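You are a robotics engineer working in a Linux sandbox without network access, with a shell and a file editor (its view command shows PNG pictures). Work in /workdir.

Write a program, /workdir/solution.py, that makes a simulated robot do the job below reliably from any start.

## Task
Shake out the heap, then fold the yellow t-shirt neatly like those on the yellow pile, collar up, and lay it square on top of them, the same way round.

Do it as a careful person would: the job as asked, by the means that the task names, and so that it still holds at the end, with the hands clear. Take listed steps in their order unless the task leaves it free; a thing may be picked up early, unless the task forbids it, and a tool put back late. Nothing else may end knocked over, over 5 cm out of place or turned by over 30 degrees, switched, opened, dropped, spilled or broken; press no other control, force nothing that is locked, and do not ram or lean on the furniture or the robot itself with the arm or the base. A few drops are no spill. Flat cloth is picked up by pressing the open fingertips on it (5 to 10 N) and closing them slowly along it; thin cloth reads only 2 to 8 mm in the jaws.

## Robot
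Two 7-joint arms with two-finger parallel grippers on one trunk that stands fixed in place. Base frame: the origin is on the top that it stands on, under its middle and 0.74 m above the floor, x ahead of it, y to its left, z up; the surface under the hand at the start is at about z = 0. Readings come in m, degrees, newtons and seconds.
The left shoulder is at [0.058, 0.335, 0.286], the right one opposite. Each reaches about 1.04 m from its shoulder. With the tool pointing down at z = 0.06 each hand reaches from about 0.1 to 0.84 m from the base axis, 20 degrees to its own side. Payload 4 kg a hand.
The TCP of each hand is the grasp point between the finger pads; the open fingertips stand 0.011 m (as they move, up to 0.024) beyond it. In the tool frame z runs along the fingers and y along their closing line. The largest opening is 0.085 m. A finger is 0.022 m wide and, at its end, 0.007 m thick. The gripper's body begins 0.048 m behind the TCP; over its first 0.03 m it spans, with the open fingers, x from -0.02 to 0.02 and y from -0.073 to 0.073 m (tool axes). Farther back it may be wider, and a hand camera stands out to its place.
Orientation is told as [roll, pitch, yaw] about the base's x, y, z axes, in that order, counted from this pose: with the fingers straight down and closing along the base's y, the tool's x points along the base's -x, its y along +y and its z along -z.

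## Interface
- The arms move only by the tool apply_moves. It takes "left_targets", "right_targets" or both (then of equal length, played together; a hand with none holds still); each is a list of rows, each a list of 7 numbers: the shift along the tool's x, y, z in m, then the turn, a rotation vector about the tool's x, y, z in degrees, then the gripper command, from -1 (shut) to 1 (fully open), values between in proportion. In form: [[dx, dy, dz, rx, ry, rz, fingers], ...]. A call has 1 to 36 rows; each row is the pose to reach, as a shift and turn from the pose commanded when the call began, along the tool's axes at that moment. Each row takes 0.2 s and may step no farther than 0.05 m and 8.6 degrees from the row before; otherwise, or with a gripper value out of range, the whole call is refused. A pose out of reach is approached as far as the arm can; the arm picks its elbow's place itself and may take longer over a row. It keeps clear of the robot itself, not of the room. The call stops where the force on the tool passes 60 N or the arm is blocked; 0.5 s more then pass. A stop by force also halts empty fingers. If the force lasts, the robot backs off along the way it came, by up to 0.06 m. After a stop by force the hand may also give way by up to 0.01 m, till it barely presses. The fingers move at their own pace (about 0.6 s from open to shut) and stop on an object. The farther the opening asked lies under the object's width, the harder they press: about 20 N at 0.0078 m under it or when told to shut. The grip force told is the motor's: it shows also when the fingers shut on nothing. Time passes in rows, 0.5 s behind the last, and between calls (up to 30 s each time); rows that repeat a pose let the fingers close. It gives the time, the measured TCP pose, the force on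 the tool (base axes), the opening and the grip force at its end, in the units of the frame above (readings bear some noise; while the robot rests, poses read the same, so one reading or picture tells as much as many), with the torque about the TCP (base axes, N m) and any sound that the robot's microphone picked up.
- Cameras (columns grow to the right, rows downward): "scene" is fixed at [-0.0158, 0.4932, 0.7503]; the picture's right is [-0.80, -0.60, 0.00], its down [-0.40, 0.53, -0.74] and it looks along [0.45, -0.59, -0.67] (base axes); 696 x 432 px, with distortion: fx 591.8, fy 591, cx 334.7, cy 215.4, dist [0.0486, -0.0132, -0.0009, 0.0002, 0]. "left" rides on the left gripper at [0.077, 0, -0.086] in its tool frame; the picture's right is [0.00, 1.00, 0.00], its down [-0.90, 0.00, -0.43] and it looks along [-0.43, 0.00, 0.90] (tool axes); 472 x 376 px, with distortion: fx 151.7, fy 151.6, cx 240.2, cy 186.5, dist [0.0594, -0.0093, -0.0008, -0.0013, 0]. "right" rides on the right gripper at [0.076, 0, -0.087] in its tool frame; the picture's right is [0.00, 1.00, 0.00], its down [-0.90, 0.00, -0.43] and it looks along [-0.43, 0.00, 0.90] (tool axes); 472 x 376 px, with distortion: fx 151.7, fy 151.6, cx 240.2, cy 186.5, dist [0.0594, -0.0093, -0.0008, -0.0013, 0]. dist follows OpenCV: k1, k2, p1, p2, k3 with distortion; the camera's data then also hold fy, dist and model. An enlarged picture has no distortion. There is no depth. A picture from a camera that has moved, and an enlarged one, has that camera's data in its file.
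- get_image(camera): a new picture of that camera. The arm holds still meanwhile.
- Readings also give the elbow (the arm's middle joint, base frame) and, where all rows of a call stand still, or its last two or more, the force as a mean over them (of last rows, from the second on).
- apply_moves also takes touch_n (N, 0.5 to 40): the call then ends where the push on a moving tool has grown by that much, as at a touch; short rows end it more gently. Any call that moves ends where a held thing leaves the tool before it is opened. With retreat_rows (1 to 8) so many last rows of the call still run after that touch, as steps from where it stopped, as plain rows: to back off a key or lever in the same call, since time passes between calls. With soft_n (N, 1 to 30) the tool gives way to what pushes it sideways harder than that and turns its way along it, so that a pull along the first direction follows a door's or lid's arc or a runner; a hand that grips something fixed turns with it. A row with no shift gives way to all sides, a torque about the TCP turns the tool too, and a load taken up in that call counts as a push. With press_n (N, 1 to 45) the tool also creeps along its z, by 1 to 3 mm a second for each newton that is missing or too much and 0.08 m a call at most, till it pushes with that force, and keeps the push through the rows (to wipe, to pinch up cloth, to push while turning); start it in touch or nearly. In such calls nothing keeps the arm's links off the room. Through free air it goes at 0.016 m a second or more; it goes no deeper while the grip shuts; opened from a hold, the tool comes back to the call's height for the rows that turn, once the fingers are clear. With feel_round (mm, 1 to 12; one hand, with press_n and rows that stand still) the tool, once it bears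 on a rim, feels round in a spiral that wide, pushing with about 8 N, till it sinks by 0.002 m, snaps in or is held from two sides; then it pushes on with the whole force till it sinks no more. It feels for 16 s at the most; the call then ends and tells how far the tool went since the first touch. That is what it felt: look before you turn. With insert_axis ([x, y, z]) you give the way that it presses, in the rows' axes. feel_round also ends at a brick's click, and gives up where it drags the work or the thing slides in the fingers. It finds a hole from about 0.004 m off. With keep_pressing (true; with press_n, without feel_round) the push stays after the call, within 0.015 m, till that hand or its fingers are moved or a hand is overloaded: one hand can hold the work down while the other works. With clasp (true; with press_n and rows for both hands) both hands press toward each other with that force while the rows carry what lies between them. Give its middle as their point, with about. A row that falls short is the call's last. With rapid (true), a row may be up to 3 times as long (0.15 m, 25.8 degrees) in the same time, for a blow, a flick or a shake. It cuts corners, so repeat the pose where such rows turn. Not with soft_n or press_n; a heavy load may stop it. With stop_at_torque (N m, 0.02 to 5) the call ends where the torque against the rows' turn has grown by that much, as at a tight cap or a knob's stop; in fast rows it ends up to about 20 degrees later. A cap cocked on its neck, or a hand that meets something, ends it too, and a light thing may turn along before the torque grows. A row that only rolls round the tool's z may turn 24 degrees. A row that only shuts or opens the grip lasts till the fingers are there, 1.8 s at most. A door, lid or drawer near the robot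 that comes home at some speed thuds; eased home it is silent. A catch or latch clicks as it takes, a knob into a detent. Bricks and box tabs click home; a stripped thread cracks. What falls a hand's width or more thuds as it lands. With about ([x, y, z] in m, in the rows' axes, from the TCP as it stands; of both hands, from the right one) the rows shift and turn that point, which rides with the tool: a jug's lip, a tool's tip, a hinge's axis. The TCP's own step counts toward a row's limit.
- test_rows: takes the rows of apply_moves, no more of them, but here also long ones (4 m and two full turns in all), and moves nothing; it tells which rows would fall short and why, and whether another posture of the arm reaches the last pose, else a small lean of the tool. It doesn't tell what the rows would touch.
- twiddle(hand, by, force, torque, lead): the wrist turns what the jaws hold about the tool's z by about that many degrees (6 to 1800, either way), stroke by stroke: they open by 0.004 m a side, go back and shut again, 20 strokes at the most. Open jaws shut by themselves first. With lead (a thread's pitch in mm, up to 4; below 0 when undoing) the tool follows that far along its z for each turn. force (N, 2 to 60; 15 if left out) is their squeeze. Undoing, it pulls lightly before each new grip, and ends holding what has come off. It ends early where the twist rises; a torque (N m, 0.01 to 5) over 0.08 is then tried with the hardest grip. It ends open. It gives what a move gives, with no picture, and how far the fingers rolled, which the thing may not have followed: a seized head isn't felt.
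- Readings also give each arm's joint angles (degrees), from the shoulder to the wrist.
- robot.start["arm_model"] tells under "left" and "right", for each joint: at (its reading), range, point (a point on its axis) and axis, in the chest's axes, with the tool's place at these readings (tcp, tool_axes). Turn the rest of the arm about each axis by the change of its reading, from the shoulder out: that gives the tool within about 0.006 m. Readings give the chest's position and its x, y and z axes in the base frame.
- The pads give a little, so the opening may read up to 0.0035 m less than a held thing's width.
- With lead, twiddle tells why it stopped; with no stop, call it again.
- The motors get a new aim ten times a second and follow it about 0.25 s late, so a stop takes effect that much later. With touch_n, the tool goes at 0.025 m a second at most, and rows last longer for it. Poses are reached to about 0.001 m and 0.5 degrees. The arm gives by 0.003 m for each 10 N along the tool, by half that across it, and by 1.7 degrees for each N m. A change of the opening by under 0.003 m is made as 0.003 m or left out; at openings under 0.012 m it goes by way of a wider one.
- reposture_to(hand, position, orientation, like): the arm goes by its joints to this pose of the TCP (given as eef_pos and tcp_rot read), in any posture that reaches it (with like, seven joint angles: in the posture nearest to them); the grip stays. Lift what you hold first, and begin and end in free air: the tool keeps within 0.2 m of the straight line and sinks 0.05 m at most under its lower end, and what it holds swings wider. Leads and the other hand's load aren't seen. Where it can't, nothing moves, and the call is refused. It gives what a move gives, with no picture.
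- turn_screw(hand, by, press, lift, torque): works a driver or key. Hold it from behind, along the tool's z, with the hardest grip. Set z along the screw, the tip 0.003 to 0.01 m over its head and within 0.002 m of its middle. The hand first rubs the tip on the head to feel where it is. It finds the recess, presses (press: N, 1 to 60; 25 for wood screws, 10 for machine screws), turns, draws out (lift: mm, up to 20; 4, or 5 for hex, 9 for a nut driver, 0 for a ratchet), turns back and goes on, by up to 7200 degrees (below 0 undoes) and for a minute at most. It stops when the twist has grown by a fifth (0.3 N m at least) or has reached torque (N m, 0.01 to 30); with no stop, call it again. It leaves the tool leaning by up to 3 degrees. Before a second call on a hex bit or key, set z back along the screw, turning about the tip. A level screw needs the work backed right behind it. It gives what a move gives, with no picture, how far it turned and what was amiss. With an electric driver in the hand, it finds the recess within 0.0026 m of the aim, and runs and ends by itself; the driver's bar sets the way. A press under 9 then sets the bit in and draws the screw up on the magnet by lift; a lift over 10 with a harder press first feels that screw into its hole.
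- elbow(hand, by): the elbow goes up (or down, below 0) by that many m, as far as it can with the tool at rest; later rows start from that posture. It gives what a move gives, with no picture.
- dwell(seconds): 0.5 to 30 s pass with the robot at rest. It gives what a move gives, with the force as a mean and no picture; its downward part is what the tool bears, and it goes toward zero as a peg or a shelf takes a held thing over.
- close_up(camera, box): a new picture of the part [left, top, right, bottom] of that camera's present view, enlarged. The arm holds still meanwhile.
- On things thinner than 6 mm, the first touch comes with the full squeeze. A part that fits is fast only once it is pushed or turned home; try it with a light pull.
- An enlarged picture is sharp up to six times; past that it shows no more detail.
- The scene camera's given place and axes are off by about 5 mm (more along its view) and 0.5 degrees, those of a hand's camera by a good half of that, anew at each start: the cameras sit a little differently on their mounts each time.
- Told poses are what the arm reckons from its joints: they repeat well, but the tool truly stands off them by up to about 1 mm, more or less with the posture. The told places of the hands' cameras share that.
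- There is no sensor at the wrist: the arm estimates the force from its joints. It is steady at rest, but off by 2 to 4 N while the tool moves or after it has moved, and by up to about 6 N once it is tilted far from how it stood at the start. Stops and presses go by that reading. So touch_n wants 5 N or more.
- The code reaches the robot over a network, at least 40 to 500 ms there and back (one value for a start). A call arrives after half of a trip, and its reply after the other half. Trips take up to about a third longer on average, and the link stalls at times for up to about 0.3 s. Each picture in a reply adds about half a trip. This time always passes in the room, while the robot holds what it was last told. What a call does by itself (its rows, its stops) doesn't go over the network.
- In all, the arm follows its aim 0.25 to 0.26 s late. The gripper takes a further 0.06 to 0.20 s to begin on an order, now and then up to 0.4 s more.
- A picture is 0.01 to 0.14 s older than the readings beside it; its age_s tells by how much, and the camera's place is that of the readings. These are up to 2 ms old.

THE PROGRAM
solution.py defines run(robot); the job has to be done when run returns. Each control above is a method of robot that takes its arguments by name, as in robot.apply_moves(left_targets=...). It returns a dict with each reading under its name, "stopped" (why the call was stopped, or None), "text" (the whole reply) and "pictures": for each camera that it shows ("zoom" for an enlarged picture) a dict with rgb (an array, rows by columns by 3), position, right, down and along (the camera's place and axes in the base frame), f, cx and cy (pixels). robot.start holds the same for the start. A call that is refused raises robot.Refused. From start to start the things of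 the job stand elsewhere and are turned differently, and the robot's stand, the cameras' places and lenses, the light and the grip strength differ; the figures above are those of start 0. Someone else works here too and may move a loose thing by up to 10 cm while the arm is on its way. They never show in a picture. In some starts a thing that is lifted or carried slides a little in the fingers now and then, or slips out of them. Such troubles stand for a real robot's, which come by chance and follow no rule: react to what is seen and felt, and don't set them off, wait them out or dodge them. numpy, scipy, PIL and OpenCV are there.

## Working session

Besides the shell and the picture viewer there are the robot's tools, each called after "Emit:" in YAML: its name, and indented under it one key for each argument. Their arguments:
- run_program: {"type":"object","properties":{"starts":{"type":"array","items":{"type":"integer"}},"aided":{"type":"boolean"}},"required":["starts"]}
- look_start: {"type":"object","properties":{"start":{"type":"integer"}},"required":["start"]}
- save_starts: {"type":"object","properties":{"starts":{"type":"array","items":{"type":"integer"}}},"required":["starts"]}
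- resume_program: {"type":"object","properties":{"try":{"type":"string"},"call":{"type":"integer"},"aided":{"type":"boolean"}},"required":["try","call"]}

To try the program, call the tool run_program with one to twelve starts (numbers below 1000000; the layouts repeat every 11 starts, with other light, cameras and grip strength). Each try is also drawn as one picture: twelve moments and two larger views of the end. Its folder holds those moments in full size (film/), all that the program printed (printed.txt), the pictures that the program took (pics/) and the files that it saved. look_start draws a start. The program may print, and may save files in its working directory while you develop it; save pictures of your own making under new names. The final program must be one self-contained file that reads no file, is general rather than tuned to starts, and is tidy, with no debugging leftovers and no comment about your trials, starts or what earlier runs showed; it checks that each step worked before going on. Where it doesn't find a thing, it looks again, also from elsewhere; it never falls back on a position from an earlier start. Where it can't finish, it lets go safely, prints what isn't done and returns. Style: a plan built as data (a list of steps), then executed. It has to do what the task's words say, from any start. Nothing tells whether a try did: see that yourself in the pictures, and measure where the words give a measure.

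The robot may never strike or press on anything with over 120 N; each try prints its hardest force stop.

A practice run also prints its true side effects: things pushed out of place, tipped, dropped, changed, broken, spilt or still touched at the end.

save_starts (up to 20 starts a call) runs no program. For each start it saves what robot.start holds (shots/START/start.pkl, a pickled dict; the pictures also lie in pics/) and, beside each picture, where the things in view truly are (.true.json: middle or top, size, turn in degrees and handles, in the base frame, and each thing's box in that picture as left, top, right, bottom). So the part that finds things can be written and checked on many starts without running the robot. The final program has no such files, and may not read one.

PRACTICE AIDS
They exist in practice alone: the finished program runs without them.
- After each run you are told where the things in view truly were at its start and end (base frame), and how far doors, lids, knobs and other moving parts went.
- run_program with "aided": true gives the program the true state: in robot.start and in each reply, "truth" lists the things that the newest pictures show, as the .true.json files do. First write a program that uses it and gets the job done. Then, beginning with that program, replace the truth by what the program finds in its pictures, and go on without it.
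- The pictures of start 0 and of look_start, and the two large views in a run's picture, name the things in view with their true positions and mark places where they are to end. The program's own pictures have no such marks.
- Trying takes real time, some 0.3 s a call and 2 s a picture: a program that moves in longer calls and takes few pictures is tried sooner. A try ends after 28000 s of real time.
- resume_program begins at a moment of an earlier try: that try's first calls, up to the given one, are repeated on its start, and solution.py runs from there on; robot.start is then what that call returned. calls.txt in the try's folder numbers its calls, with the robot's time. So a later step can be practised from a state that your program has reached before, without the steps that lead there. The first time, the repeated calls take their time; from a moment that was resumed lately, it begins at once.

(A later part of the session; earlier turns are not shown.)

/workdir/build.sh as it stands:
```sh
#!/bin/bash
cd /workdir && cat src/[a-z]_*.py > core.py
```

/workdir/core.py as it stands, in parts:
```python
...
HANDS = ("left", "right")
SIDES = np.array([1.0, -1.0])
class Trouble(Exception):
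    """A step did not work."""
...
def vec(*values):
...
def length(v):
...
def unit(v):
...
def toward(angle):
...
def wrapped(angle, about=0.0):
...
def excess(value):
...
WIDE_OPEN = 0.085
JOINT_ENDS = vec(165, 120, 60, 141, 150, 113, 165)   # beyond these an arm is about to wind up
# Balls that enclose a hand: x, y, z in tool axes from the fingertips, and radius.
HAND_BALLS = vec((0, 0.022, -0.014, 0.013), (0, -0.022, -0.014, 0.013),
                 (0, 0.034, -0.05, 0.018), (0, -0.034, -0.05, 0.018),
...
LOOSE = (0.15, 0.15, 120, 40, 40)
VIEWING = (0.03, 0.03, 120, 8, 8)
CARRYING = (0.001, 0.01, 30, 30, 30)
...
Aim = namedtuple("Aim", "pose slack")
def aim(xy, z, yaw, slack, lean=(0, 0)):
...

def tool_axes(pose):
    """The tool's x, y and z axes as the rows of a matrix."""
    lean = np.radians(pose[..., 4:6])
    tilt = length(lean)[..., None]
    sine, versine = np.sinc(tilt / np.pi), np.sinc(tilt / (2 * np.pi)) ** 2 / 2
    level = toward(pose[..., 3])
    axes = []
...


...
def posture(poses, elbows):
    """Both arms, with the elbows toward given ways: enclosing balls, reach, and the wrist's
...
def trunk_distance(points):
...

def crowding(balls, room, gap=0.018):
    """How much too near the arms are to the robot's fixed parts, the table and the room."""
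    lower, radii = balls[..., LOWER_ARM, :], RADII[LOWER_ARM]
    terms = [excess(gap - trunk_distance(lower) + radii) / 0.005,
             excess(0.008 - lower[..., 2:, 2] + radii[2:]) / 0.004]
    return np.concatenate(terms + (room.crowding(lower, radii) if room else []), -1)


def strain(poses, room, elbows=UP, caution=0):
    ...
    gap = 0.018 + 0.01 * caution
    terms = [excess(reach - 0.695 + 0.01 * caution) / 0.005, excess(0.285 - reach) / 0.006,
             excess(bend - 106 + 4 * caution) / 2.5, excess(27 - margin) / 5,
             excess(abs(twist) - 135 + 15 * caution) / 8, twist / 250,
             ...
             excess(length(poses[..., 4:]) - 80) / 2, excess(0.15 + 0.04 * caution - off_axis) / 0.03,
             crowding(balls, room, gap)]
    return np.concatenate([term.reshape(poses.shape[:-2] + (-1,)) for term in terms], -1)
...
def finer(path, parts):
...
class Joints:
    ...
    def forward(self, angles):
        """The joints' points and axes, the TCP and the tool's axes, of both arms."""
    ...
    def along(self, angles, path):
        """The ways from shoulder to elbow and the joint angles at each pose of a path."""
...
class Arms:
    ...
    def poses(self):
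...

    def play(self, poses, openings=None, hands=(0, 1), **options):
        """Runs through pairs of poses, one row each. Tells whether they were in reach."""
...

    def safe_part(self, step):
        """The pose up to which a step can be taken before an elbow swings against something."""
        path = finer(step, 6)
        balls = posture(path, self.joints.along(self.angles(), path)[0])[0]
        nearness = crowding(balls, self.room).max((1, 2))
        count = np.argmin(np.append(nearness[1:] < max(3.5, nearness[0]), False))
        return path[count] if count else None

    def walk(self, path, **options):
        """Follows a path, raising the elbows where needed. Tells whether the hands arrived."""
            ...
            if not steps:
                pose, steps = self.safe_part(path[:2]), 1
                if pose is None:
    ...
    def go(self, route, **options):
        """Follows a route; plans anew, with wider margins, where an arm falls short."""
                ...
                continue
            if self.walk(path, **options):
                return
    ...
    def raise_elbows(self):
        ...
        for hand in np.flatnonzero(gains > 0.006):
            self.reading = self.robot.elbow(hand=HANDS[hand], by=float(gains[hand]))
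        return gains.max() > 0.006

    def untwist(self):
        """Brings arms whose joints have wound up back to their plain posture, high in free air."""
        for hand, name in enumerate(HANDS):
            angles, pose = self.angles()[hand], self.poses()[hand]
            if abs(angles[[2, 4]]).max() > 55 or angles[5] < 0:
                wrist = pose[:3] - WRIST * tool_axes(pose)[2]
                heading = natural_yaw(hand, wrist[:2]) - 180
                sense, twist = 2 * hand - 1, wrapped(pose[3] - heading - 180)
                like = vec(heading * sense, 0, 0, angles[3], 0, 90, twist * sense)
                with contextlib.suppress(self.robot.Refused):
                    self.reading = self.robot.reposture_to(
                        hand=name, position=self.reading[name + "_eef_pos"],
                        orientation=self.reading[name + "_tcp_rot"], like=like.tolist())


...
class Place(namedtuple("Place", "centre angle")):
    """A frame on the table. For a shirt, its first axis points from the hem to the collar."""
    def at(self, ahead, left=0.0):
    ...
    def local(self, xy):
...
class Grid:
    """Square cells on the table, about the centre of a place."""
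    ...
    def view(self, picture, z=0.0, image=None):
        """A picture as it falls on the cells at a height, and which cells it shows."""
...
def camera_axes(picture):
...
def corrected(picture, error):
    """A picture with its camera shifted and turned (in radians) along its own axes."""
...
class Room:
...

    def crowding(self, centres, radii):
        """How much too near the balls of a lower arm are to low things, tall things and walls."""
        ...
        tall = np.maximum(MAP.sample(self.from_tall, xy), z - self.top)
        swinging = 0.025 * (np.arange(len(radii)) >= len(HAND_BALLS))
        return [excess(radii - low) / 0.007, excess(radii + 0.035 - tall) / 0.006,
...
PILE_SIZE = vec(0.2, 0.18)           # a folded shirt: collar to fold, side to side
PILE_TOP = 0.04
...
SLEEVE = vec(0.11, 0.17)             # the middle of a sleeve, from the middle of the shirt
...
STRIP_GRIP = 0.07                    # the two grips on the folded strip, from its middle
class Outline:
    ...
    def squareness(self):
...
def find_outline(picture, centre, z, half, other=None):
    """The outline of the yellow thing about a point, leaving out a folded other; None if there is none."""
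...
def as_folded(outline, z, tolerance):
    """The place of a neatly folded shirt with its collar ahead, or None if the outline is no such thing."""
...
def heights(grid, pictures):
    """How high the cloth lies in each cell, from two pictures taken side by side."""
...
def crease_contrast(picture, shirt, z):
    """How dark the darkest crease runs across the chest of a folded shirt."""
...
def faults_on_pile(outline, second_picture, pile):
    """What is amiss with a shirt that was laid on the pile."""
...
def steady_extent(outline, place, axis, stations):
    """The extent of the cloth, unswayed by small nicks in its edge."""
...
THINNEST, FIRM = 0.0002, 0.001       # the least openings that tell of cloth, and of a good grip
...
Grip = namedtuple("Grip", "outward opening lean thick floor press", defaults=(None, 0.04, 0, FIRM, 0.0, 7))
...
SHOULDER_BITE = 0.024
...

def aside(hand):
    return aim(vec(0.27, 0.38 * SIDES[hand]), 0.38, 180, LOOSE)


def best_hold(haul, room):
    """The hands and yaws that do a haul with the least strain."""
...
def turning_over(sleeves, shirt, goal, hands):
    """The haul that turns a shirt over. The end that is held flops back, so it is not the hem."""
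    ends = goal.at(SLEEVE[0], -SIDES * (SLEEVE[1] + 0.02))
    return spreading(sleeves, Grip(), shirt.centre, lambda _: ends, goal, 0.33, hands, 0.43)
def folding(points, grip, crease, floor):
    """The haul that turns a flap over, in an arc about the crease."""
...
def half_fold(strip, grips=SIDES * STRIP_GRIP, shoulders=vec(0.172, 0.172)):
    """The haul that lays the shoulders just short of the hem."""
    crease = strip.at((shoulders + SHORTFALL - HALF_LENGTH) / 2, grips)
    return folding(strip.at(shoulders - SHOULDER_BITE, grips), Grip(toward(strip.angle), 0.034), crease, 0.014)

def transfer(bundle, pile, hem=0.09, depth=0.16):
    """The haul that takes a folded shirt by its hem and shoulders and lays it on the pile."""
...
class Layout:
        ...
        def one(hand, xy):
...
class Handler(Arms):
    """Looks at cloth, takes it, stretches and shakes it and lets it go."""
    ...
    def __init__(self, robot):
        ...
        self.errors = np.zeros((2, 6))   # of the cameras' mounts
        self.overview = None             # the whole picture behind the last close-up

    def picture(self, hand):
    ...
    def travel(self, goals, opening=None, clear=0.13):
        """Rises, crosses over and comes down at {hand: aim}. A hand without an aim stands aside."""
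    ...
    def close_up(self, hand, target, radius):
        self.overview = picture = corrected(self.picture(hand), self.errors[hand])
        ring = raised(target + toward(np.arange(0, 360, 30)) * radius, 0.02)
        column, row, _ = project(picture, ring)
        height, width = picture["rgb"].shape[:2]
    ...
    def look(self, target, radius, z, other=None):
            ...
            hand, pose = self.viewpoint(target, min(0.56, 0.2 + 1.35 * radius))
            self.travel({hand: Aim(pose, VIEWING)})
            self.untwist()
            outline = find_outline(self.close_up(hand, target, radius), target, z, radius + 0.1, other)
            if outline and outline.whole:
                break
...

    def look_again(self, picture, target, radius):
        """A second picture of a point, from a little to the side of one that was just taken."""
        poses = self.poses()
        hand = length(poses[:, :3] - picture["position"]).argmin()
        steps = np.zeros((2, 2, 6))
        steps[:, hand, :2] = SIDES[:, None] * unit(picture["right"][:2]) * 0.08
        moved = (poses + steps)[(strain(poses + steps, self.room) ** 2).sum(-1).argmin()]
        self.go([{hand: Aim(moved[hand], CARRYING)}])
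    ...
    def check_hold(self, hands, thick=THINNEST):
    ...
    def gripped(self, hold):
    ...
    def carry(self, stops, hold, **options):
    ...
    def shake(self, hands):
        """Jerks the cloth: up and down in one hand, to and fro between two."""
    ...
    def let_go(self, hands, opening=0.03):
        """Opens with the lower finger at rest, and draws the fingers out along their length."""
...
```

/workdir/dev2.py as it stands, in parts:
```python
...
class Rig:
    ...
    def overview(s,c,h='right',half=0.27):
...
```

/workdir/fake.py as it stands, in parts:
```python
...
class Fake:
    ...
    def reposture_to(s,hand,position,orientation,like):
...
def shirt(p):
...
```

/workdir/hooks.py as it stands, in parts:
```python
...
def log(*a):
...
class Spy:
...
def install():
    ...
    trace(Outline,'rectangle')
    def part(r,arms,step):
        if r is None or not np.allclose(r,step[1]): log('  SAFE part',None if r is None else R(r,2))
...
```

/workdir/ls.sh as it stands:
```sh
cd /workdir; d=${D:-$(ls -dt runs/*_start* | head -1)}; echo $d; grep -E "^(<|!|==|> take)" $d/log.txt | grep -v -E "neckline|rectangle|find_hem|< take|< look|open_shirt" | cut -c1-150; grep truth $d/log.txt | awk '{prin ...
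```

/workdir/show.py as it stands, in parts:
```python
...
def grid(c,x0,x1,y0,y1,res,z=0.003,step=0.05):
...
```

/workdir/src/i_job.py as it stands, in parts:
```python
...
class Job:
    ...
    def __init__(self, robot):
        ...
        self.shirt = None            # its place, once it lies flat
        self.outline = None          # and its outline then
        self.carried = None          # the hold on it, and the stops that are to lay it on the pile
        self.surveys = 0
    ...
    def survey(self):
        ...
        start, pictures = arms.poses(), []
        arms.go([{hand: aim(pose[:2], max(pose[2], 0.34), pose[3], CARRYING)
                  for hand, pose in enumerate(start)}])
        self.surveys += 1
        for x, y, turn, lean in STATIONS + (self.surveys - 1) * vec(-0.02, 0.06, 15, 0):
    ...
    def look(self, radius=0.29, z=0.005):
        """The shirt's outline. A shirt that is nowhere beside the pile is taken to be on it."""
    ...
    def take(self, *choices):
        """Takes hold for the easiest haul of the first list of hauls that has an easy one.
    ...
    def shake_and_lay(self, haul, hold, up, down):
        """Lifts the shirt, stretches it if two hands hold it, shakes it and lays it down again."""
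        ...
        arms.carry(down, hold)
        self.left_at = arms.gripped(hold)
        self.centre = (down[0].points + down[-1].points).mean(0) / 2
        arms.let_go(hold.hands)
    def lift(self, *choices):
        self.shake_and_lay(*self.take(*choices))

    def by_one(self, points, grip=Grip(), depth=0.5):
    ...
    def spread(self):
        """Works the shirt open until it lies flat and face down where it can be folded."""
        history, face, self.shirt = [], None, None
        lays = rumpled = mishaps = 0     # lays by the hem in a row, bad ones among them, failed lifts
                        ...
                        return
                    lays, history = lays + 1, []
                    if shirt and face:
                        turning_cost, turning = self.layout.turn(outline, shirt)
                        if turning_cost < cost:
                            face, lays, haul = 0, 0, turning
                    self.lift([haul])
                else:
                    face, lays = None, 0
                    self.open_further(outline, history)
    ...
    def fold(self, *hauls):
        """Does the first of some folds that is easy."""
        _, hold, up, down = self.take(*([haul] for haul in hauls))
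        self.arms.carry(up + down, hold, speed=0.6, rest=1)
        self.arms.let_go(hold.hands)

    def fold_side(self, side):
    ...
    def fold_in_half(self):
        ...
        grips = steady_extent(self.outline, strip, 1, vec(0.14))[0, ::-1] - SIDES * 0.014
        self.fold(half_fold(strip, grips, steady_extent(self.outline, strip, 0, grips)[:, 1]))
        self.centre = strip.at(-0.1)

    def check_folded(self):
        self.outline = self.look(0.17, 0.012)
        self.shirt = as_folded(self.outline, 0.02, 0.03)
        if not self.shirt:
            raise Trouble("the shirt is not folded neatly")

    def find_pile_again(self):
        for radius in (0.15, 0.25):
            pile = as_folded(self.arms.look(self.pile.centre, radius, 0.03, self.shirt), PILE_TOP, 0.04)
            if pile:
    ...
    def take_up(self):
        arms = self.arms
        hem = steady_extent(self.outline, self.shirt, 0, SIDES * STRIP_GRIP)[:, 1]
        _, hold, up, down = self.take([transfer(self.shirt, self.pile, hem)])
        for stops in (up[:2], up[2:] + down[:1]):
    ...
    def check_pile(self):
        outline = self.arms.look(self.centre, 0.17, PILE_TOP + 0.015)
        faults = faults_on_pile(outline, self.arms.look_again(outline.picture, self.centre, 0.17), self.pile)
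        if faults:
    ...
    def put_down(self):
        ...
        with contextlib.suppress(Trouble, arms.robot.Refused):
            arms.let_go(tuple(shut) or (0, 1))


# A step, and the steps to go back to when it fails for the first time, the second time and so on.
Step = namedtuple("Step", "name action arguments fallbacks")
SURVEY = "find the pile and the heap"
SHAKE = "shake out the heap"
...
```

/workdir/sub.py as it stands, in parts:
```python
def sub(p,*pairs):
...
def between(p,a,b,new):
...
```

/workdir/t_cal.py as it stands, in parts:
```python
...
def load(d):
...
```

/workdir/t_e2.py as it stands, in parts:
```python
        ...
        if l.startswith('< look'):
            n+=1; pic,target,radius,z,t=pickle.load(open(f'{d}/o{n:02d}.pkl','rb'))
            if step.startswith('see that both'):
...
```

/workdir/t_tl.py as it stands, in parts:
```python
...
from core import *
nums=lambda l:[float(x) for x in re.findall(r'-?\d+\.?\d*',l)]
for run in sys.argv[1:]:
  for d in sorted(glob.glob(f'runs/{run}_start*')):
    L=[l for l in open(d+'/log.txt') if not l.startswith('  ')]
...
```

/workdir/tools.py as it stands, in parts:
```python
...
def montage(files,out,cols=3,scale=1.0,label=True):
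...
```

```bash
cd /workdir; cat > ed.py <<'EOF'
from sub import *
between('src/b_arms.py','    def untwist(self):',None,'''    def untwist(self):
        """Brings arms that have flipped over back to their plain posture. Tells whether one had."""
        flipped = np.flatnonzero(abs(self.angles()[:, [2, 4]]).max(1) > 90)
        _, _, tcps, tools = self.joints.forward(vec(UNWOUND, UNWOUND))
        for hand in flipped:
            with contextlib.suppress(Trouble):
                self.go([self.above(0.3), {1 - hand: aside(1 - hand)}])
            turn = Rotation.from_matrix(tools[hand].T * vec(-1, 1, -1)).as_euler("xyz", degrees=True)
            for like in (self.angles()[hand], UNWOUND):
                with contextlib.suppress(self.robot.Refused):
                    self.reading = self.robot.reposture_to(hand=HANDS[hand], position=tcps[hand, 0].tolist(),
                                                           orientation=turn.tolist(), like=like.tolist())
        return len(flipped) > 0
''')
sub('src/b_arms.py',
("JOINT_ENDS = vec(165, 120, 60, 141, 150, 113, 165)   # beyond these an arm is about to wind up\n",
"""JOINT_ENDS = vec(165, 120, 60, 141, 150, 113, 165)   # beyond these an arm is about to wind up
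UNWOUND = vec(50, -6, 0, 120, 0, 20, 0)              # here shoulder and wrist turn over with little swing
"""),
('''def tool_axes(pose):''','''def aside(hand):
    return aim(vec(0.27, 0.38 * SIDES[hand]), 0.38, 180, LOOSE)


def tool_axes(pose):'''),
("def crowding(balls, room, gap=0.018):","def crowding(balls, room, caution=0):"),
("excess(gap - trunk_distance(lower) + radii)","excess(0.018 + 0.01 * caution - trunk_distance(lower) + radii)"),
("room.crowding(lower, radii) if room","room.crowding(lower, radii, caution) if room"),
("crowding(balls, room, gap)]","crowding(balls, room, caution)]"),
("excess(0.285 - reach) / 0.006,\n             excess(bend - 106 + 4 * caution) / 2.5, excess(27 - margin) / 5,",
 "excess(0.285 + 0.02 * caution - reach) / 0.006,\n             excess(bend - 106 + 4 * caution) / 2.5, excess(27 + 8 * caution - margin) / 5,"),
('''    def play(self, poses''','''    def above(self, z):
        """Aims for both hands to rise to a height, if they are not there yet."""
        return {hand: Aim(vec(*pose[:2], max(pose[2], z), *pose[3:]), CARRYING)
                for hand, pose in enumerate(self.poses())}

    def play(self, poses'''),
('''    def safe_part(self, step):
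        """The pose up to which a step can be taken before an elbow swings against something."""
        path = finer(step, 6)
        balls = posture(path, self.joints.along(self.angles(), path)[0])[0]
        nearness = crowding(balls, self.room).max((1, 2))
''','''    def safe_part(self, step, least_bend):
        """How far a step can be taken before an elbow swings against something or a wrist straightens."""
        path = finer(step, 6)
        elbows, angles = self.joints.along(self.angles(), path)
        nearness = np.maximum(crowding(posture(path, elbows)[0], self.room).max((1, 2)),
                              3.5 + (least_bend - abs(angles[..., 5]).min(1)) / 3)
'''),
("def walk(self, path, **options):","def walk(self, path, least_bend, **options):"),
("self.safe_part(path[:2]), 1","self.safe_part(path[:2], least_bend), 1"),
("if self.walk(path, **options):","if self.walk(path, 8 - 4 * caution, **options):"),
("by=float(gains[hand]))","by=float(gains[hand] + 0.005))"))
sub('src/f_haul.py',('''def aside(hand):
    return aim(vec(0.27, 0.38 * SIDES[hand]), 0.38, 180, LOOSE)


''',''),
("ends = goal.at(SLEEVE[0], -SIDES * (SLEEVE[1] + 0.02))","ends = goal.at(SLEEVE[0] - 0.04, -SIDES * (SLEEVE[1] + 0.02))"),
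("""    return folding(strip.at(shoulders - SHOULDER_BITE, grips), Grip(toward(strip.angle), 0.034), crease, 0.014)""",
"""    grip = Grip(toward(strip.angle), 0.034, thick=1.5 * FIRM)
    return folding(strip.at(shoulders - SHOULDER_BITE, grips), grip, crease, 0.014)"""))
sub('src/d_room.py',("def crowding(self, centres, radii):","def crowding(self, centres, radii, caution):"),
("swinging = 0.025 * (np","swinging = 0.025 * (1 + caution) * (np"))
sub('src/h_handle.py',("""            self.travel({hand: Aim(pose, VIEWING)})
            self.untwist()
""","""            self.travel({hand: Aim(pose, VIEWING)})
            if self.untwist():
                self.travel({hand: Aim(pose, VIEWING)})
"""))
sub('src/i_job.py',("""        arms.go([{hand: aim(pose[:2], max(pose[2], 0.34), pose[3], CARRYING)
                  for hand, pose in enumerate(start)}])
""","""        arms.go([arms.above(0.34)])
"""),
("""            arms.let_go(tuple(shut) or (0, 1))
""","""            arms.let_go(tuple(shut) or (0, 1))
        arms.untwist()
"""),
("""        self.shake_and_lay(*self.take(*choices))
""",'''        """Does the easiest of some hauls, with a shake. Gives the haul that it chose."""
        haul, *rest = self.take(*choices)
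        self.shake_and_lay(haul, *rest)
        return haul
'''),
("""                    lays, history = lays + 1, []
                    if shirt and face:
                        turning_cost, turning = self.layout.turn(outline, shirt)
                        if turning_cost < cost:
                            face, lays, haul = 0, 0, turning
                    self.lift([haul])
""","""                    if shirt and face:
                        turning_cost, turning = self.layout.turn(outline, shirt)
                        if turning_cost < cost:
                            face, haul = 0, turning
                    haul = self.lift([haul], [haul._replace(grip=Grip())])
                    lays, history = 0 if haul.grip.outward is None else lays + 1, []
"""),
("""        self.arms.carry(up + down, hold, speed=0.6, rest=1)
""","""        self.arms.carry(up + down, hold, speed=0.6, rest=1)
        self.arms.check_hold(hold.hands)
"""),
("""        self.outline = self.look(0.17, 0.012)
        self.shirt = as_folded(self.outline, 0.02, 0.03)
        if not self.shirt:
            raise Trouble("the shirt is not folded neatly")
""","""        self.outline = self.look(0.17, 0.012)
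        self.bundle = as_folded(self.outline, 0.02, 0.03)
        if not self.bundle or abs(wrapped(self.bundle.angle - self.shirt.angle - 180)) > 20:
            raise Trouble("the shirt is not folded neatly")
"""),
("0.03, self.shirt), PILE_TOP","0.03, self.bundle), PILE_TOP"),
("""steady_extent(self.outline, self.shirt, 0, SIDES * STRIP_GRIP)[:, 1]
        _, hold, up, down = self.take([transfer(self.shirt,""","""steady_extent(self.outline, self.bundle, 0, SIDES * STRIP_GRIP)[:, 1]
        _, hold, up, down = self.take([transfer(self.bundle,"""),
("history, face, self.shirt = [], None, None","history, face = [], None"),
("""        self.outline = None          # and its outline then
""","""        self.bundle = None           # and once it is folded
        self.outline = None          # its outline at the last look
"""),
("""        self.left_at = arms.gripped(hold)
""","""        self.left_at, self.bundle = arms.gripped(hold), None
"""),
("""        self.fold(half_fold(strip, grips, steady_extent(self.outline, strip, 0, grips)[:, 1]))
        self.centre = strip.at(-0.1)
""","""        self.fold(half_fold(strip, grips, steady_extent(self.outline, strip, 0, grips)[:, 1]))
        self.centre = strip.at(-0.1)
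"""))
sub('hooks.py',("def part(r,arms,step):","def part(r,arms,step,b):"))
EOF
python3 ed.py && ./build.sh && cat > e8.py <<'EOF'
import sys; sys.path.insert(0,'/workdir')
import core, hooks, traceback
from core import *
from hooks import log
hooks.install(); hooks.LIMIT[0]=8*60
def goto(arms,hand,q):
    _,_,tcps,tools=arms.joints.forward(vec(q,q))
    turn=Rotation.from_matrix(tools[hand].T*vec(-1,1,-1)).as_euler('xyz',degrees=True)
    try: arms.reading=arms.robot.reposture_to(hand=HANDS[hand],position=tcps[hand,0].tolist(),orientation=turn.tolist(),like=list(map(float,q)))
    except arms.robot.Refused as e: print('setup refused',q)
def run(robot):
    arms=Handler(hooks.Spy(robot)); k=hooks.START//11; hand=1 if k!=1 else 0
    try:
        arms.go([arms.above(.34),{0:aside(0),1:aside(1)}])
        goto(arms,hand,UNWOUND)
        seqs=[[(50,-6,0,120,-170,-20,170),(20,5,-20,100,-170,-60,140),(5,17,-42,60,-168,-107,140)],
              [(50,-6,0,120,165,-20,-165),(20,15,20,90,160,-75,-100)],
              [(-100,6,-150,120,0,20,0),(-88,-26,-146,69,-14,89,-46)],
              [(-110,6,-160,120,-170,-20,170),(-126,10,-145,105,-166,-60,170),(-126,20,-135,99,-166,-96,170)]]
        for q in seqs[k]: goto(arms,hand,vec(*q))
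        print('before',arms.angles()[hand].round(),arms.reading['time_s'])
        print(arms.untwist()); print('after',arms.angles()[hand].round(),arms.reading['time_s'])
        arms.go([{0:aside(0),1:aside(1)}]); print('aside',arms.angles()[hand].round())
    except Exception as e: hooks.log(traceback.format_exc()); print('CRASH',repr(e)[:80])
EOF
cp e8.py solution.py
```

```text
(no output)
```

Emit:
run_program:
  starts: [0,11,22,35]
  aided: true

```text
start 0: the program ran to its end; ended at 50 s after 15 calls; force stops 0; side effects: none; picture: runs/034_start0/film.png
truly, at the start (base frame, m): yellow t-shirt middle [0.273, -0.249, 0.03], its own corners (two of the hem, then the upper outer ends) [[0.254, -0.194, 0.002], [0.32, -0.184, 0.002], [0.353, -0.245, 0.002], [0.246, -0.274, 0.001]], the middle of its top edge [0.325, -0.247, 0.038], 21% lying open; folded yellow t-shirt middle [0.256, 0.16, 0.03], turned -82.0 degrees; steel collar middle [0.348, -0.42, 0.006], turned -94.0 degrees; folded yellow t-shirt middle [0.249, 0.167, 0.01], turned -85.0 degrees; moistener foot middle [0.238, -0.42, 0.008], turned -90.0 degrees
truly, at the end (base frame, m): yellow t-shirt middle [0.273, -0.249, 0.03], its own corners (two of the hem, then the upper outer ends) [[0.254, -0.194, 0.002], [0.32, -0.184, 0.002], [0.353, -0.245, 0.002], [0.246, -0.274, 0.001]], the middle of its top edge [0.325, -0.247, 0.038], 21% lying open; moistener foot middle [0.238, -0.42, 0.008], turned -90.0 degrees; steel collar middle [0.348, -0.42, 0.006], turned -94.0 degrees; white roller middle [0.307, -0.55, 0.022], turned 1.0 degrees; blue well middle [0.223, -0.55, 0.026], turned -87.0 degrees; folded yellow t-shirt middle [0.256, 0.16, 0.03], turned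 -82.0 degrees; roller chock middle [0.308, -0.55, 0.006], turned -90.0 degrees; felt wick middle [0.383, -0.55, 0.009], turned -90.0 degrees; folded yellow t-shirt middle [0.249, 0.167, 0.01], turned -85.0 degrees
before [   4.   17.  -43.   60. -168. -107.  140.] 31.0
True
after [ 46.  -6.  -3. 120.  -2.  20.   2.] 47.1
aside [ 27. -17.  27. 101.   8.  94.  -1.]

start 11: the program ran to its end; ended at 46 s after 12 calls; force stops 0; side effects: none; picture: runs/034_start11/film.png
truly, at the start (base frame, m): yellow t-shirt middle [0.273, -0.249, 0.03], its own corners (two of the hem, then the upper outer ends) [[0.254, -0.194, 0.002], [0.32, -0.184, 0.002], [0.353, -0.245, 0.002], [0.246, -0.274, 0.001]], the middle of its top edge [0.325, -0.247, 0.038], 21% lying open; folded yellow t-shirt middle [0.256, 0.16, 0.03], turned -82.0 degrees; folded yellow t-shirt middle [0.249, 0.167, 0.01], turned -85.0 degrees; steel collar middle [0.348, -0.42, 0.006], turned -94.0 degrees
truly, at the end (base frame, m): yellow t-shirt middle [0.273, -0.249, 0.03], its own corners (two of the hem, then the upper outer ends) [[0.254, -0.194, 0.002], [0.32, -0.184, 0.002], [0.353, -0.245, 0.002], [0.246, -0.274, 0.001]], the middle of its top edge [0.325, -0.247, 0.038], 21% lying open; moistener foot middle [0.238, -0.42, 0.008], turned -90.0 degrees; steel collar middle [0.348, -0.42, 0.006], turned -94.0 degrees; white roller middle [0.307, -0.55, 0.022], turned 1.0 degrees; blue well middle [0.223, -0.55, 0.026], turned -87.0 degrees; folded yellow t-shirt middle [0.256, 0.16, 0.03], turned -82.0 degrees; roller chock middle [0.308, -0.55, 0.006], turned -90.0 degrees; felt wick middle [0.383, -0.55, 0.009], turned -90.0 degrees
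before [  20.   15.   19.   90.  160.  -75. -101.] 25.3
True
after [ 50.  -6.   0. 120.  -1.  20.   1.] 43.0
aside [ 28. -17.  27. 100.   8.  95.  -2.]

start 22: the program ran to its end; ended at 45 s after 11 calls; force stops 0; side effects: none; picture: runs/034_start22/film.png
truly, at the start (base frame, m): yellow t-shirt middle [0.273, -0.249, 0.03], its own corners (two of the hem, then the upper outer ends) [[0.254, -0.194, 0.002], [0.32, -0.184, 0.002], [0.353, -0.245, 0.002], [0.246, -0.274, 0.001]], the middle of its top edge [0.325, -0.247, 0.038], 21% lying open; folded yellow t-shirt middle [0.256, 0.16, 0.03], turned -82.0 degrees; folded yellow t-shirt middle [0.249, 0.167, 0.01], turned -85.0 degrees; steel collar middle [0.348, -0.42, 0.006], turned -94.0 degrees
truly, at the end (base frame, m): yellow t-shirt middle [0.273, -0.249, 0.03], its own corners (two of the hem, then the upper outer ends) [[0.254, -0.194, 0.002], [0.32, -0.184, 0.002], [0.353, -0.245, 0.002], [0.246, -0.274, 0.001]], the middle of its top edge [0.325, -0.247, 0.038], 21% lying open; moistener foot middle [0.238, -0.42, 0.008], turned -90.0 degrees; steel collar middle [0.348, -0.42, 0.006], turned -94.0 degrees; white roller middle [0.307, -0.55, 0.022], turned 1.0 degrees; blue well middle [0.223, -0.55, 0.026], turned -87.0 degrees; folded yellow t-shirt middle [0.256, 0.16, 0.03], turned -82.0 degrees; roller chock middle [0.308, -0.55, 0.006], turned -90.0 degrees; felt wick middle [0.383, -0.55, 0.009], turned -90.0 degrees; folded yellow t-shirt middle [0.249, 0.167, 0.01], turned -85.0 degrees
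before [ -87.  -26. -145.   69.  -14.   89.  -46.] 27.6
True
after [ 49.  -6.  -1. 120.  -1.  20.   1.] 41.5
aside [ 28. -17.  28. 101.   8.  94.  -1.]

start 35: the program ran to its end; ended at 54 s after 13 calls; force stops 0; side effects: none; picture: runs/034_start35/film.png
truly, at the start (base frame, m): yellow t-shirt middle [-0.108, -0.232, 0.035], its own corners (two of the hem, then the upper outer ends) [[-0.156, -0.31, 0.015], [-0.088, -0.26, 0.002], [-0.008, -0.234, 0.001], [-0.2, -0.197, 0.004]], the middle of its top edge [-0.077, -0.143, 0.004], 22% lying open
truly, at the end (base frame, m): yellow t-shirt middle [-0.108, -0.232, 0.035], its own corners (two of the hem, then the upper outer ends) [[-0.156, -0.31, 0.015], [-0.088, -0.26, 0.002], [-0.008, -0.234, 0.001], [-0.2, -0.197, 0.004]], the middle of its top edge [-0.077, -0.143, 0.004], 22% lying open; cap plate middle [0.251, 0.499, 0.005], turned -49.0 degrees
before [-115.   24. -132.   99. -163.  -98.  163.] 33.3
True
after [ 47.  -6.  -2. 120.  -1.  20.   2.] 51.3
aside [ 28. -17.  27. 102.   8.  94.  -1.]
```

```bash
cd /workdir; export OMP_NUM_THREADS=1; ls runs/033_start195/pics | tail -8; cat geo.py | head -30; grep -n -B3 -A22 'STEP see that it lies' runs/033_start195/log.txt | cut -c1-200 | sed -E 's/ F\[[^]]*\]//g' | head -40
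```

```text
357_left.json
357_left.png
358_zoom.json
358_zoom.png
360_left.json
360_left.png
361_zoom.json
361_zoom.png
import json, cv2, numpy as np
def load(f):
    c=json.load(open(f[:-4]+'.json')); c['rgb']=cv2.imread(f)[...,::-1].copy()
    for k in ('position','right','down','along'): c[k]=np.array(c[k])
    return c
def project(c,P):
    d=P-c['position']; z=d@c['along']; zz=np.maximum(z,1e-3)
    x=d@c['right']/zz; y=d@c['down']/zz
    r2=x*x+y*y
    if 'dist' in c:
        k1,k2,p1,p2,_=c['dist']; r2c=np.minimum(r2,4.5); k=1+k1*r2c+k2*r2c*r2c
        x,y=x*k+2*p1*x*y+p2*(r2+2*x*x), y*k+p1*(r2+2*y*y)+2*p2*x*y
    u=c['f']*x+c['cx']; v=c.get('fy',c['f'])*y+c['cy']
    bad=(z<0.01)|(r2>4.5)
    return np.where(bad,-99,u),np.where(bad,-99,v)
def ortho(c,x0,x1,y0,y1,res,z=0.):
    xs=np.arange(x1,x0,-res); ys=np.arange(y1,y0,-res)
    X,Y=np.meshgrid(xs,ys,indexing='ij')
    u,v=project(c,np.stack([X,Y,np.full_like(X,z)],-1))
    im=cv2.remap(c['rgb'],u.astype('f4'),v.astype('f4'),cv2.INTER_LINEAR)
    H,W=c['rgb'].shape[:2]
    return im,(u>=0)&(u<W-1)&(v>=0)&(v<H-1),u,v
294-  #162 apply 10  t366.0 (25s)  l [0.341,0.338,0.08] w0.0077 J[-3,46,11,101,-13,74,-89] e0.58 | r [0.391,0.203,0.084] w0.0077 J[40,69,-26,40,-1,86,51] e0.44 |
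295-  #163 apply 3  t367.2 (10s)  l [0.326,0.333,0.093] w0.0405 J[-2,43,11,104,-13,74,-89] e0.59 | r [0.374,0.198,0.092] w0.0399 J[39,66,-26,46,-1,82,50] e0.46 |
296-  #164 apply 4  t368.7 (8s)  l [0.35,0.342,0.184] w0.0405 J[-2,36,12,95,-11,90,-91] e0.62 | r [0.391,0.194,0.188] w0.0396 J[38,60,-27,40,-2,92,48] e0.50 |
297:== STEP see that it lies smooth and square t 368.7
298-> look [0.311, 0.253] 0.1700 0.0550 
299-  #165 apply 17  t372.9 (5s)  l [0.27,0.381,0.403] w0.0405 J[-8,-14,4,100,1,93,13] e0.70 | r [0.291,0.206,0.344] w0.0396 J[63,41,-12,41,8,98,-4] e0.61 |
300-  #167 truth [[0.361, 0.317, 0.052], [0.396, 0.254, 0.048], [0.31, 0.221, 0.048], [0.274, 0.296, 0.051]] [0.379, 0.29, 0.043] 0.26 0.083
301-< look O([0.309, 0.254],0.0299,True)
302-  #168 apply 2  t374.4 (1s)  l [0.196,0.413,0.404] w0.0405 J[-12,-22,11,105,4,97,23] e0.68 | r [0.291,0.207,0.344] w0.0396 J[63,41,-12,41,8,98,-4] e0.61 |
303-  #170 truth [[0.361, 0.317, 0.052], [0.396, 0.254, 0.048], [0.31, 0.221, 0.048], [0.274, 0.296, 0.051]] [0.379, 0.29, 0.043] 0.26 0.083
304-> rectangle 
305-< rectangle (P([0.311, 0.256],23),[0.187, 0.176])
306-< neckline_contrast 0.11011553
307-< neckline_contrast 0.016464233
308-< neckline_contrast 0.01074028
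309-< neckline_contrast 0.013726234
310-> rectangle 
311-< rectangle (P([0.311, 0.256],23),[0.187, 0.176])
312-< as_folded P([0.311, 0.256],23)
313-< crease_contrast 0.040090084
314-< faults_on_pile (too small,lumpy)
315:!! STEP see that it lies smooth and square Trouble('the shirt on the pile is too small and lumpy')
316-> put_down 
317-  #171 apply 3  t376.9 (1s)  l [0.197,0.413,0.404] w0.0304 J[-12,-22,10,105,4,97,22] e0.68 | r [0.291,0.207,0.344] w0.0296 J[63,41,-12,41,8,98,-4] e0.61 |
318-  #172 apply 4  t378.6 (1s)  l [0.194,0.411,0.504] w0.0304 J[-12,-24,7,88,5,109,21] e0.67 | r [0.29,0.202,0.443] w0.0296 J[62,32,-12,39,7,98,-3] e0.64 |
319-== STEP shake out the heap t 378.6
320-> take [[0.311, 0.253]] (None,0.0400,0,0.0010,0.0450,7) (1.1521,(0),(None)) 
321-  #173 apply 16  t382.6 (7s)  l [0.312,0.253,0.075] w0.0405 J[6,24,-14,134,12,27,-12] e0.67 | r [0.27,-0.38,0.404] w0.0296 J[23,-16,24,101,7,94,1] e0.69 |
322-  #174 apply 11 {'press_n': 7} t390.5 (80s)  l [0.312,0.25,0.073] w0.0077 J[7,24,-14,134,13,26,-13] e0.67 | r [0.27,-0.38,0.404] w0.0296 J[23,-16,24,101,7,94,1] e0.69 |
323-< take [[0.311, 0.251]]
324-  #175 apply 18  t394.9 (45s)  l [0.425,-0.076,0.471] w0.0048 J[36,30,-31,41,18,101,-9] e0.65 | r [0.27,-0.38,0.404] w0.0296 J[23,-16,24,101,7,94,1] e0.69 |
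325-  #176 apply 7 {'rapid': True} t398.0 (22s)  l [0.425,-0.076,0.471] w0.0048 J[36,30,-31,41,18,101,-8] e0.65 | r [0.27,-0.38,0.404] w0.0296 J[23,-16,24,101,7,94,1] e0.69 |
326-  #177 apply 18  t402.4 (26s)  l [0.247,-0.158,0.034] w0.0048 J[76,53,-16,89,51,59,-54] e0.54 | r [0.27,-0.379,0.404] w0.0296 J[23,-16,24,101,7,94,-1] e0.69 |
327-  #178 apply 3  t403.6 (9s)  l [0.259,-0.152,0.04] w0.0299 J[75,52,-16,90,51,59,-53] e0.55 | r [0.27,-0.379,0.404] w0.0296 J[23,-16,24,101,7,94,-1] e0.69 |
328-  #179 apply 4  t405.1 (5s)  l [0.24,-0.158,0.136] w0.0299 J[75,44,-19,86,45,69,-45] e0.59 | r [0.27,-0.379,0.404] w0.0296 J[23,-16,24,101,7,94,-1] e0.69 |
329-== STEP spread the shirt face down t 405.1
330-> look [0.453, -0.104] 0.2900 0.0050 P([0.311, 0.253],20) 
331-  #180 apply 14  t409.3 (3s)  l [0.272,0.379,0.406] w0.0299 J[25,-16,26,100,7,94,0] e0.69 | r [0.403,-0.105,0.474] w0.0296 J[36,14,4,59,-1,106,-30] e0.69 |
332-  #182 truth [[0.482, -0.051, 0.022], [0.502, -0.099, 0.014], [0.303, -0.162, 0.012], [0.302, -0.101, 0.021]] [0.323, -0.206, 0.007] 0.32 0.047
333-< look O([0.355, -0.115],0.0384,True)
```

```bash
cd /workdir; export OMP_NUM_THREADS=1; cat > ed.py <<'EOF'
from sub import *
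sub('src/h_handle.py',
("""        self.overview = None             # the whole picture behind the last close-up
""","""        self.viewer = None               # the hand that took the last close-up
        self.overview = None             # and the whole picture behind it
"""),
("""        self.overview = picture = corrected(self.picture(hand), self.errors[hand])
""","""        picture = corrected(self.picture(hand), self.errors[hand])
        self.viewer, self.overview = hand, picture
"""),
('''    def look_again(self, picture, target, radius):
        """A second picture of a point, from a little to the side of one that was just taken."""
        poses = self.poses()
        hand = length(poses[:, :3] - picture["position"]).argmin()
        steps = np.zeros((2, 2, 6))
        steps[:, hand, :2] = SIDES[:, None] * unit(picture["right"][:2]) * 0.08
''','''    def look_again(self, target, radius):
        """A second picture of a point, from a little to the side of the last one."""
        poses, hand, steps = self.poses(), self.viewer, np.zeros((2, 2, 6))
        steps[:, hand, :2] = SIDES[:, None] * unit(self.overview["right"][:2]) * 0.08
'''))
sub('src/i_job.py',("look_again(outline.picture, self.centre, 0.17)","look_again(self.centre, 0.17)"))
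EOF
python3 ed.py; ./build.sh; cat > t_fin.py <<'EOF'
"""finals: picture | height map, with measures"""
import sys,glob,pickle,re,geo
from core import *
from tools import montage
ims=[]; keep=[]
for run in sys.argv[1:]:
  for d in sorted(glob.glob(f'runs/{run}_start*')):
    n=0; step=''; zs=sorted(glob.glob(d+'/pics/*_zoom.png')); Z=[geo.load(f) for f in zs]
    for l in open(d+'/log.txt'):
        if l.startswith('== STEP'): step=l[8:]
        if l.startswith('< as_folded') and step.startswith(('find the pile')): v=[float(x) for x in re.findall(r'-?\d+\.?\d*',l)]; pile=Place(vec(*v[:2]),v[2])
        if l.startswith('< look'):
            n+=1
            if step.startswith('see that it lies'):
                pic,target,radius,z,t=pickle.load(open(f'{d}/o{n:02d}.pkl','rb'))
                i=[k for k,p in enumerate(Z) if p['rgb'].shape==pic['rgb'].shape and (p['rgb']==pic['rgb']).all()][0]
                if i+1>=len(Z): continue
                raw=Z[i]; A=camera_axes(raw); err=np.r_[A@(pic['position']-raw['position']),Rotation.from_matrix((camera_axes(pic)@A.T).T).as_rotvec()]
                b=corrected(Z[i+1],err)
                if length(b['position']-pic['position'])>.11: continue
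                keep.append((d[5:]+f'.{n}',pic,b,pile,t))
pickle.dump(keep,open('tmp/finals.pkl','wb'))
for name,pic,b,pile,t in keep:
    o=find_outline(pic,pile.centre,.055,.27); grid=Grid(pile,.11,.001); inset=(PILE_SIZE/2-abs(pile.local(grid.xy))).min(-1); H=heights(grid,(pic,b))-PILE_TOP; th=H[inset>.028]
    loc=pile.local(o.edge); top=as_folded(o,.06,.03)
    print(name,t['top_z'],'q98 %.3f med %.3f'%(np.quantile(th,.98),np.median(th)),'cr %.3f'%crease_contrast(pic,pile,.065),'sq %.2f'%o.squareness(),'over',(loc.max(0)-PILE_SIZE/2).round(3),(-loc.min(0)-PILE_SIZE/2).round(3),top and round(wrapped(top.angle-pile.angle)),faults_on_pile(o,b,pile))
    im=np.ascontiguousarray(grid.view(pic,.06)[0][::-1,::-1,::-1]); cv2.putText(im,f"{name[9:]} {t['top_z']}",(2,14),0,.45,(255,255,255),1)
    ims+=[im,cv2.applyColorMap(np.clip(H[::-1,::-1]/.055*255,0,255).astype('u1'),cv2.COLORMAP_JET)]
montage(ims,'tmp/m.png',8,.9)
EOF
python3 t_fin.py 026 033
```

```text
026_start173.13 0.091 q98 0.050 med 0.032 cr 0.140 sq 0.88 over [-0.01   0.004] [-0.011  0.001] 0 ['lumpy']
026_start174.12 0.084 q98 0.044 med 0.034 cr 0.087 sq 0.88 over [-0.008  0.006] [-0.008 -0.   ] 3 []
026_start175.12 0.086 q98 0.046 med 0.032 cr 0.189 sq 0.89 over [-0.01   0.002] [-0.01   0.006] -1 ['creased']
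026_start175.23 0.085 q98 0.044 med 0.028 cr 0.162 sq 0.89 over [-0.005  0.004] [-0.008  0.003] -3 ['creased']
026_start176.14 0.078 q98 0.034 med 0.030 cr 0.052 sq 0.88 over [-0.006 -0.001] [-0.011  0.002] 0 []
026_start178.14 0.082 q98 0.042 med 0.028 cr 0.054 sq 0.89 over [-0.011  0.008] [-0.005  0.014] 2 []
026_start179.14 0.092 q98 0.048 med 0.030 cr 0.309 sq 0.87 over [-0.009  0.001] [-0.005  0.004] -3 ['creased']
026_start180.14 0.085 q98 0.040 med 0.032 cr 0.051 sq 0.90 over [-0.011 -0.004] [-0.01   0.002] 1 []
026_start182.14 0.086 q98 0.038 med 0.028 cr 0.090 sq 0.91 over [-0.012  0.001] [-0.009 -0.004] 1 []
026_start183.12 0.087 q98 0.042 med 0.026 cr 0.063 sq 0.86 over [-0.002  0.008] [-0.013  0.005] 3 []
026_start184.10 0.076 q98 0.036 med 0.028 cr 0.087 sq 0.91 over [-0.    -0.006] [-0.003  0.004] 0 []
033_start185.12 0.08 q98 0.040 med 0.032 cr 0.062 sq 0.89 over [-0.004  0.003] [-0.007 -0.007] 0 []
033_start186.12 0.089 q98 0.046 med 0.030 cr 0.116 sq 0.87 over [-0.012 -0.007] [-0.007  0.006] 0 []
033_start187.14 0.082 q98 0.044 med 0.026 cr 0.267 sq 0.78 over [-0.009  0.014] [ 0.053 -0.   ] None ['askew', 'overhanging', 'creased']
033_start188.14 0.08 q98 0.040 med 0.032 cr 0.055 sq 0.88 over [-0.003 -0.001] [-0.01   0.001] -2 []
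033_start190.14 0.081 q98 0.040 med 0.030 cr 0.103 sq 0.89 over [-0.009  0.004] [-0.005 -0.001] -1 []
033_start191.14 0.083 q98 0.038 med 0.028 cr 0.151 sq 0.86 over [-0.    -0.001] [-0.011  0.   ] 1 ['creased']
033_start193.11 0.095 q98 0.042 med 0.030 cr 0.174 sq 0.90 over [-0.012 -0.006] [-0.007  0.001] 2 ['creased']
033_start193.31 0.083 q98 0.038 med 0.032 cr 0.083 sq 0.87 over [-0.012 -0.005] [-0.007 -0.002] 2 []
033_start194.11 0.085 q98 0.044 med 0.032 cr 0.033 sq 0.88 over [-0.011  0.003] [-0.007  0.002] 1 []
033_start195.24 0.08 q98 0.042 med 0.032 cr 0.123 sq 0.89 over [-0.01   0.001] [-0.002  0.001] -2 []
033_start196.13 0.089 q98 0.046 med 0.034 cr 0.059 sq 0.90 over [-0.01 -0.  ] [-0.013  0.005] 0 []
```

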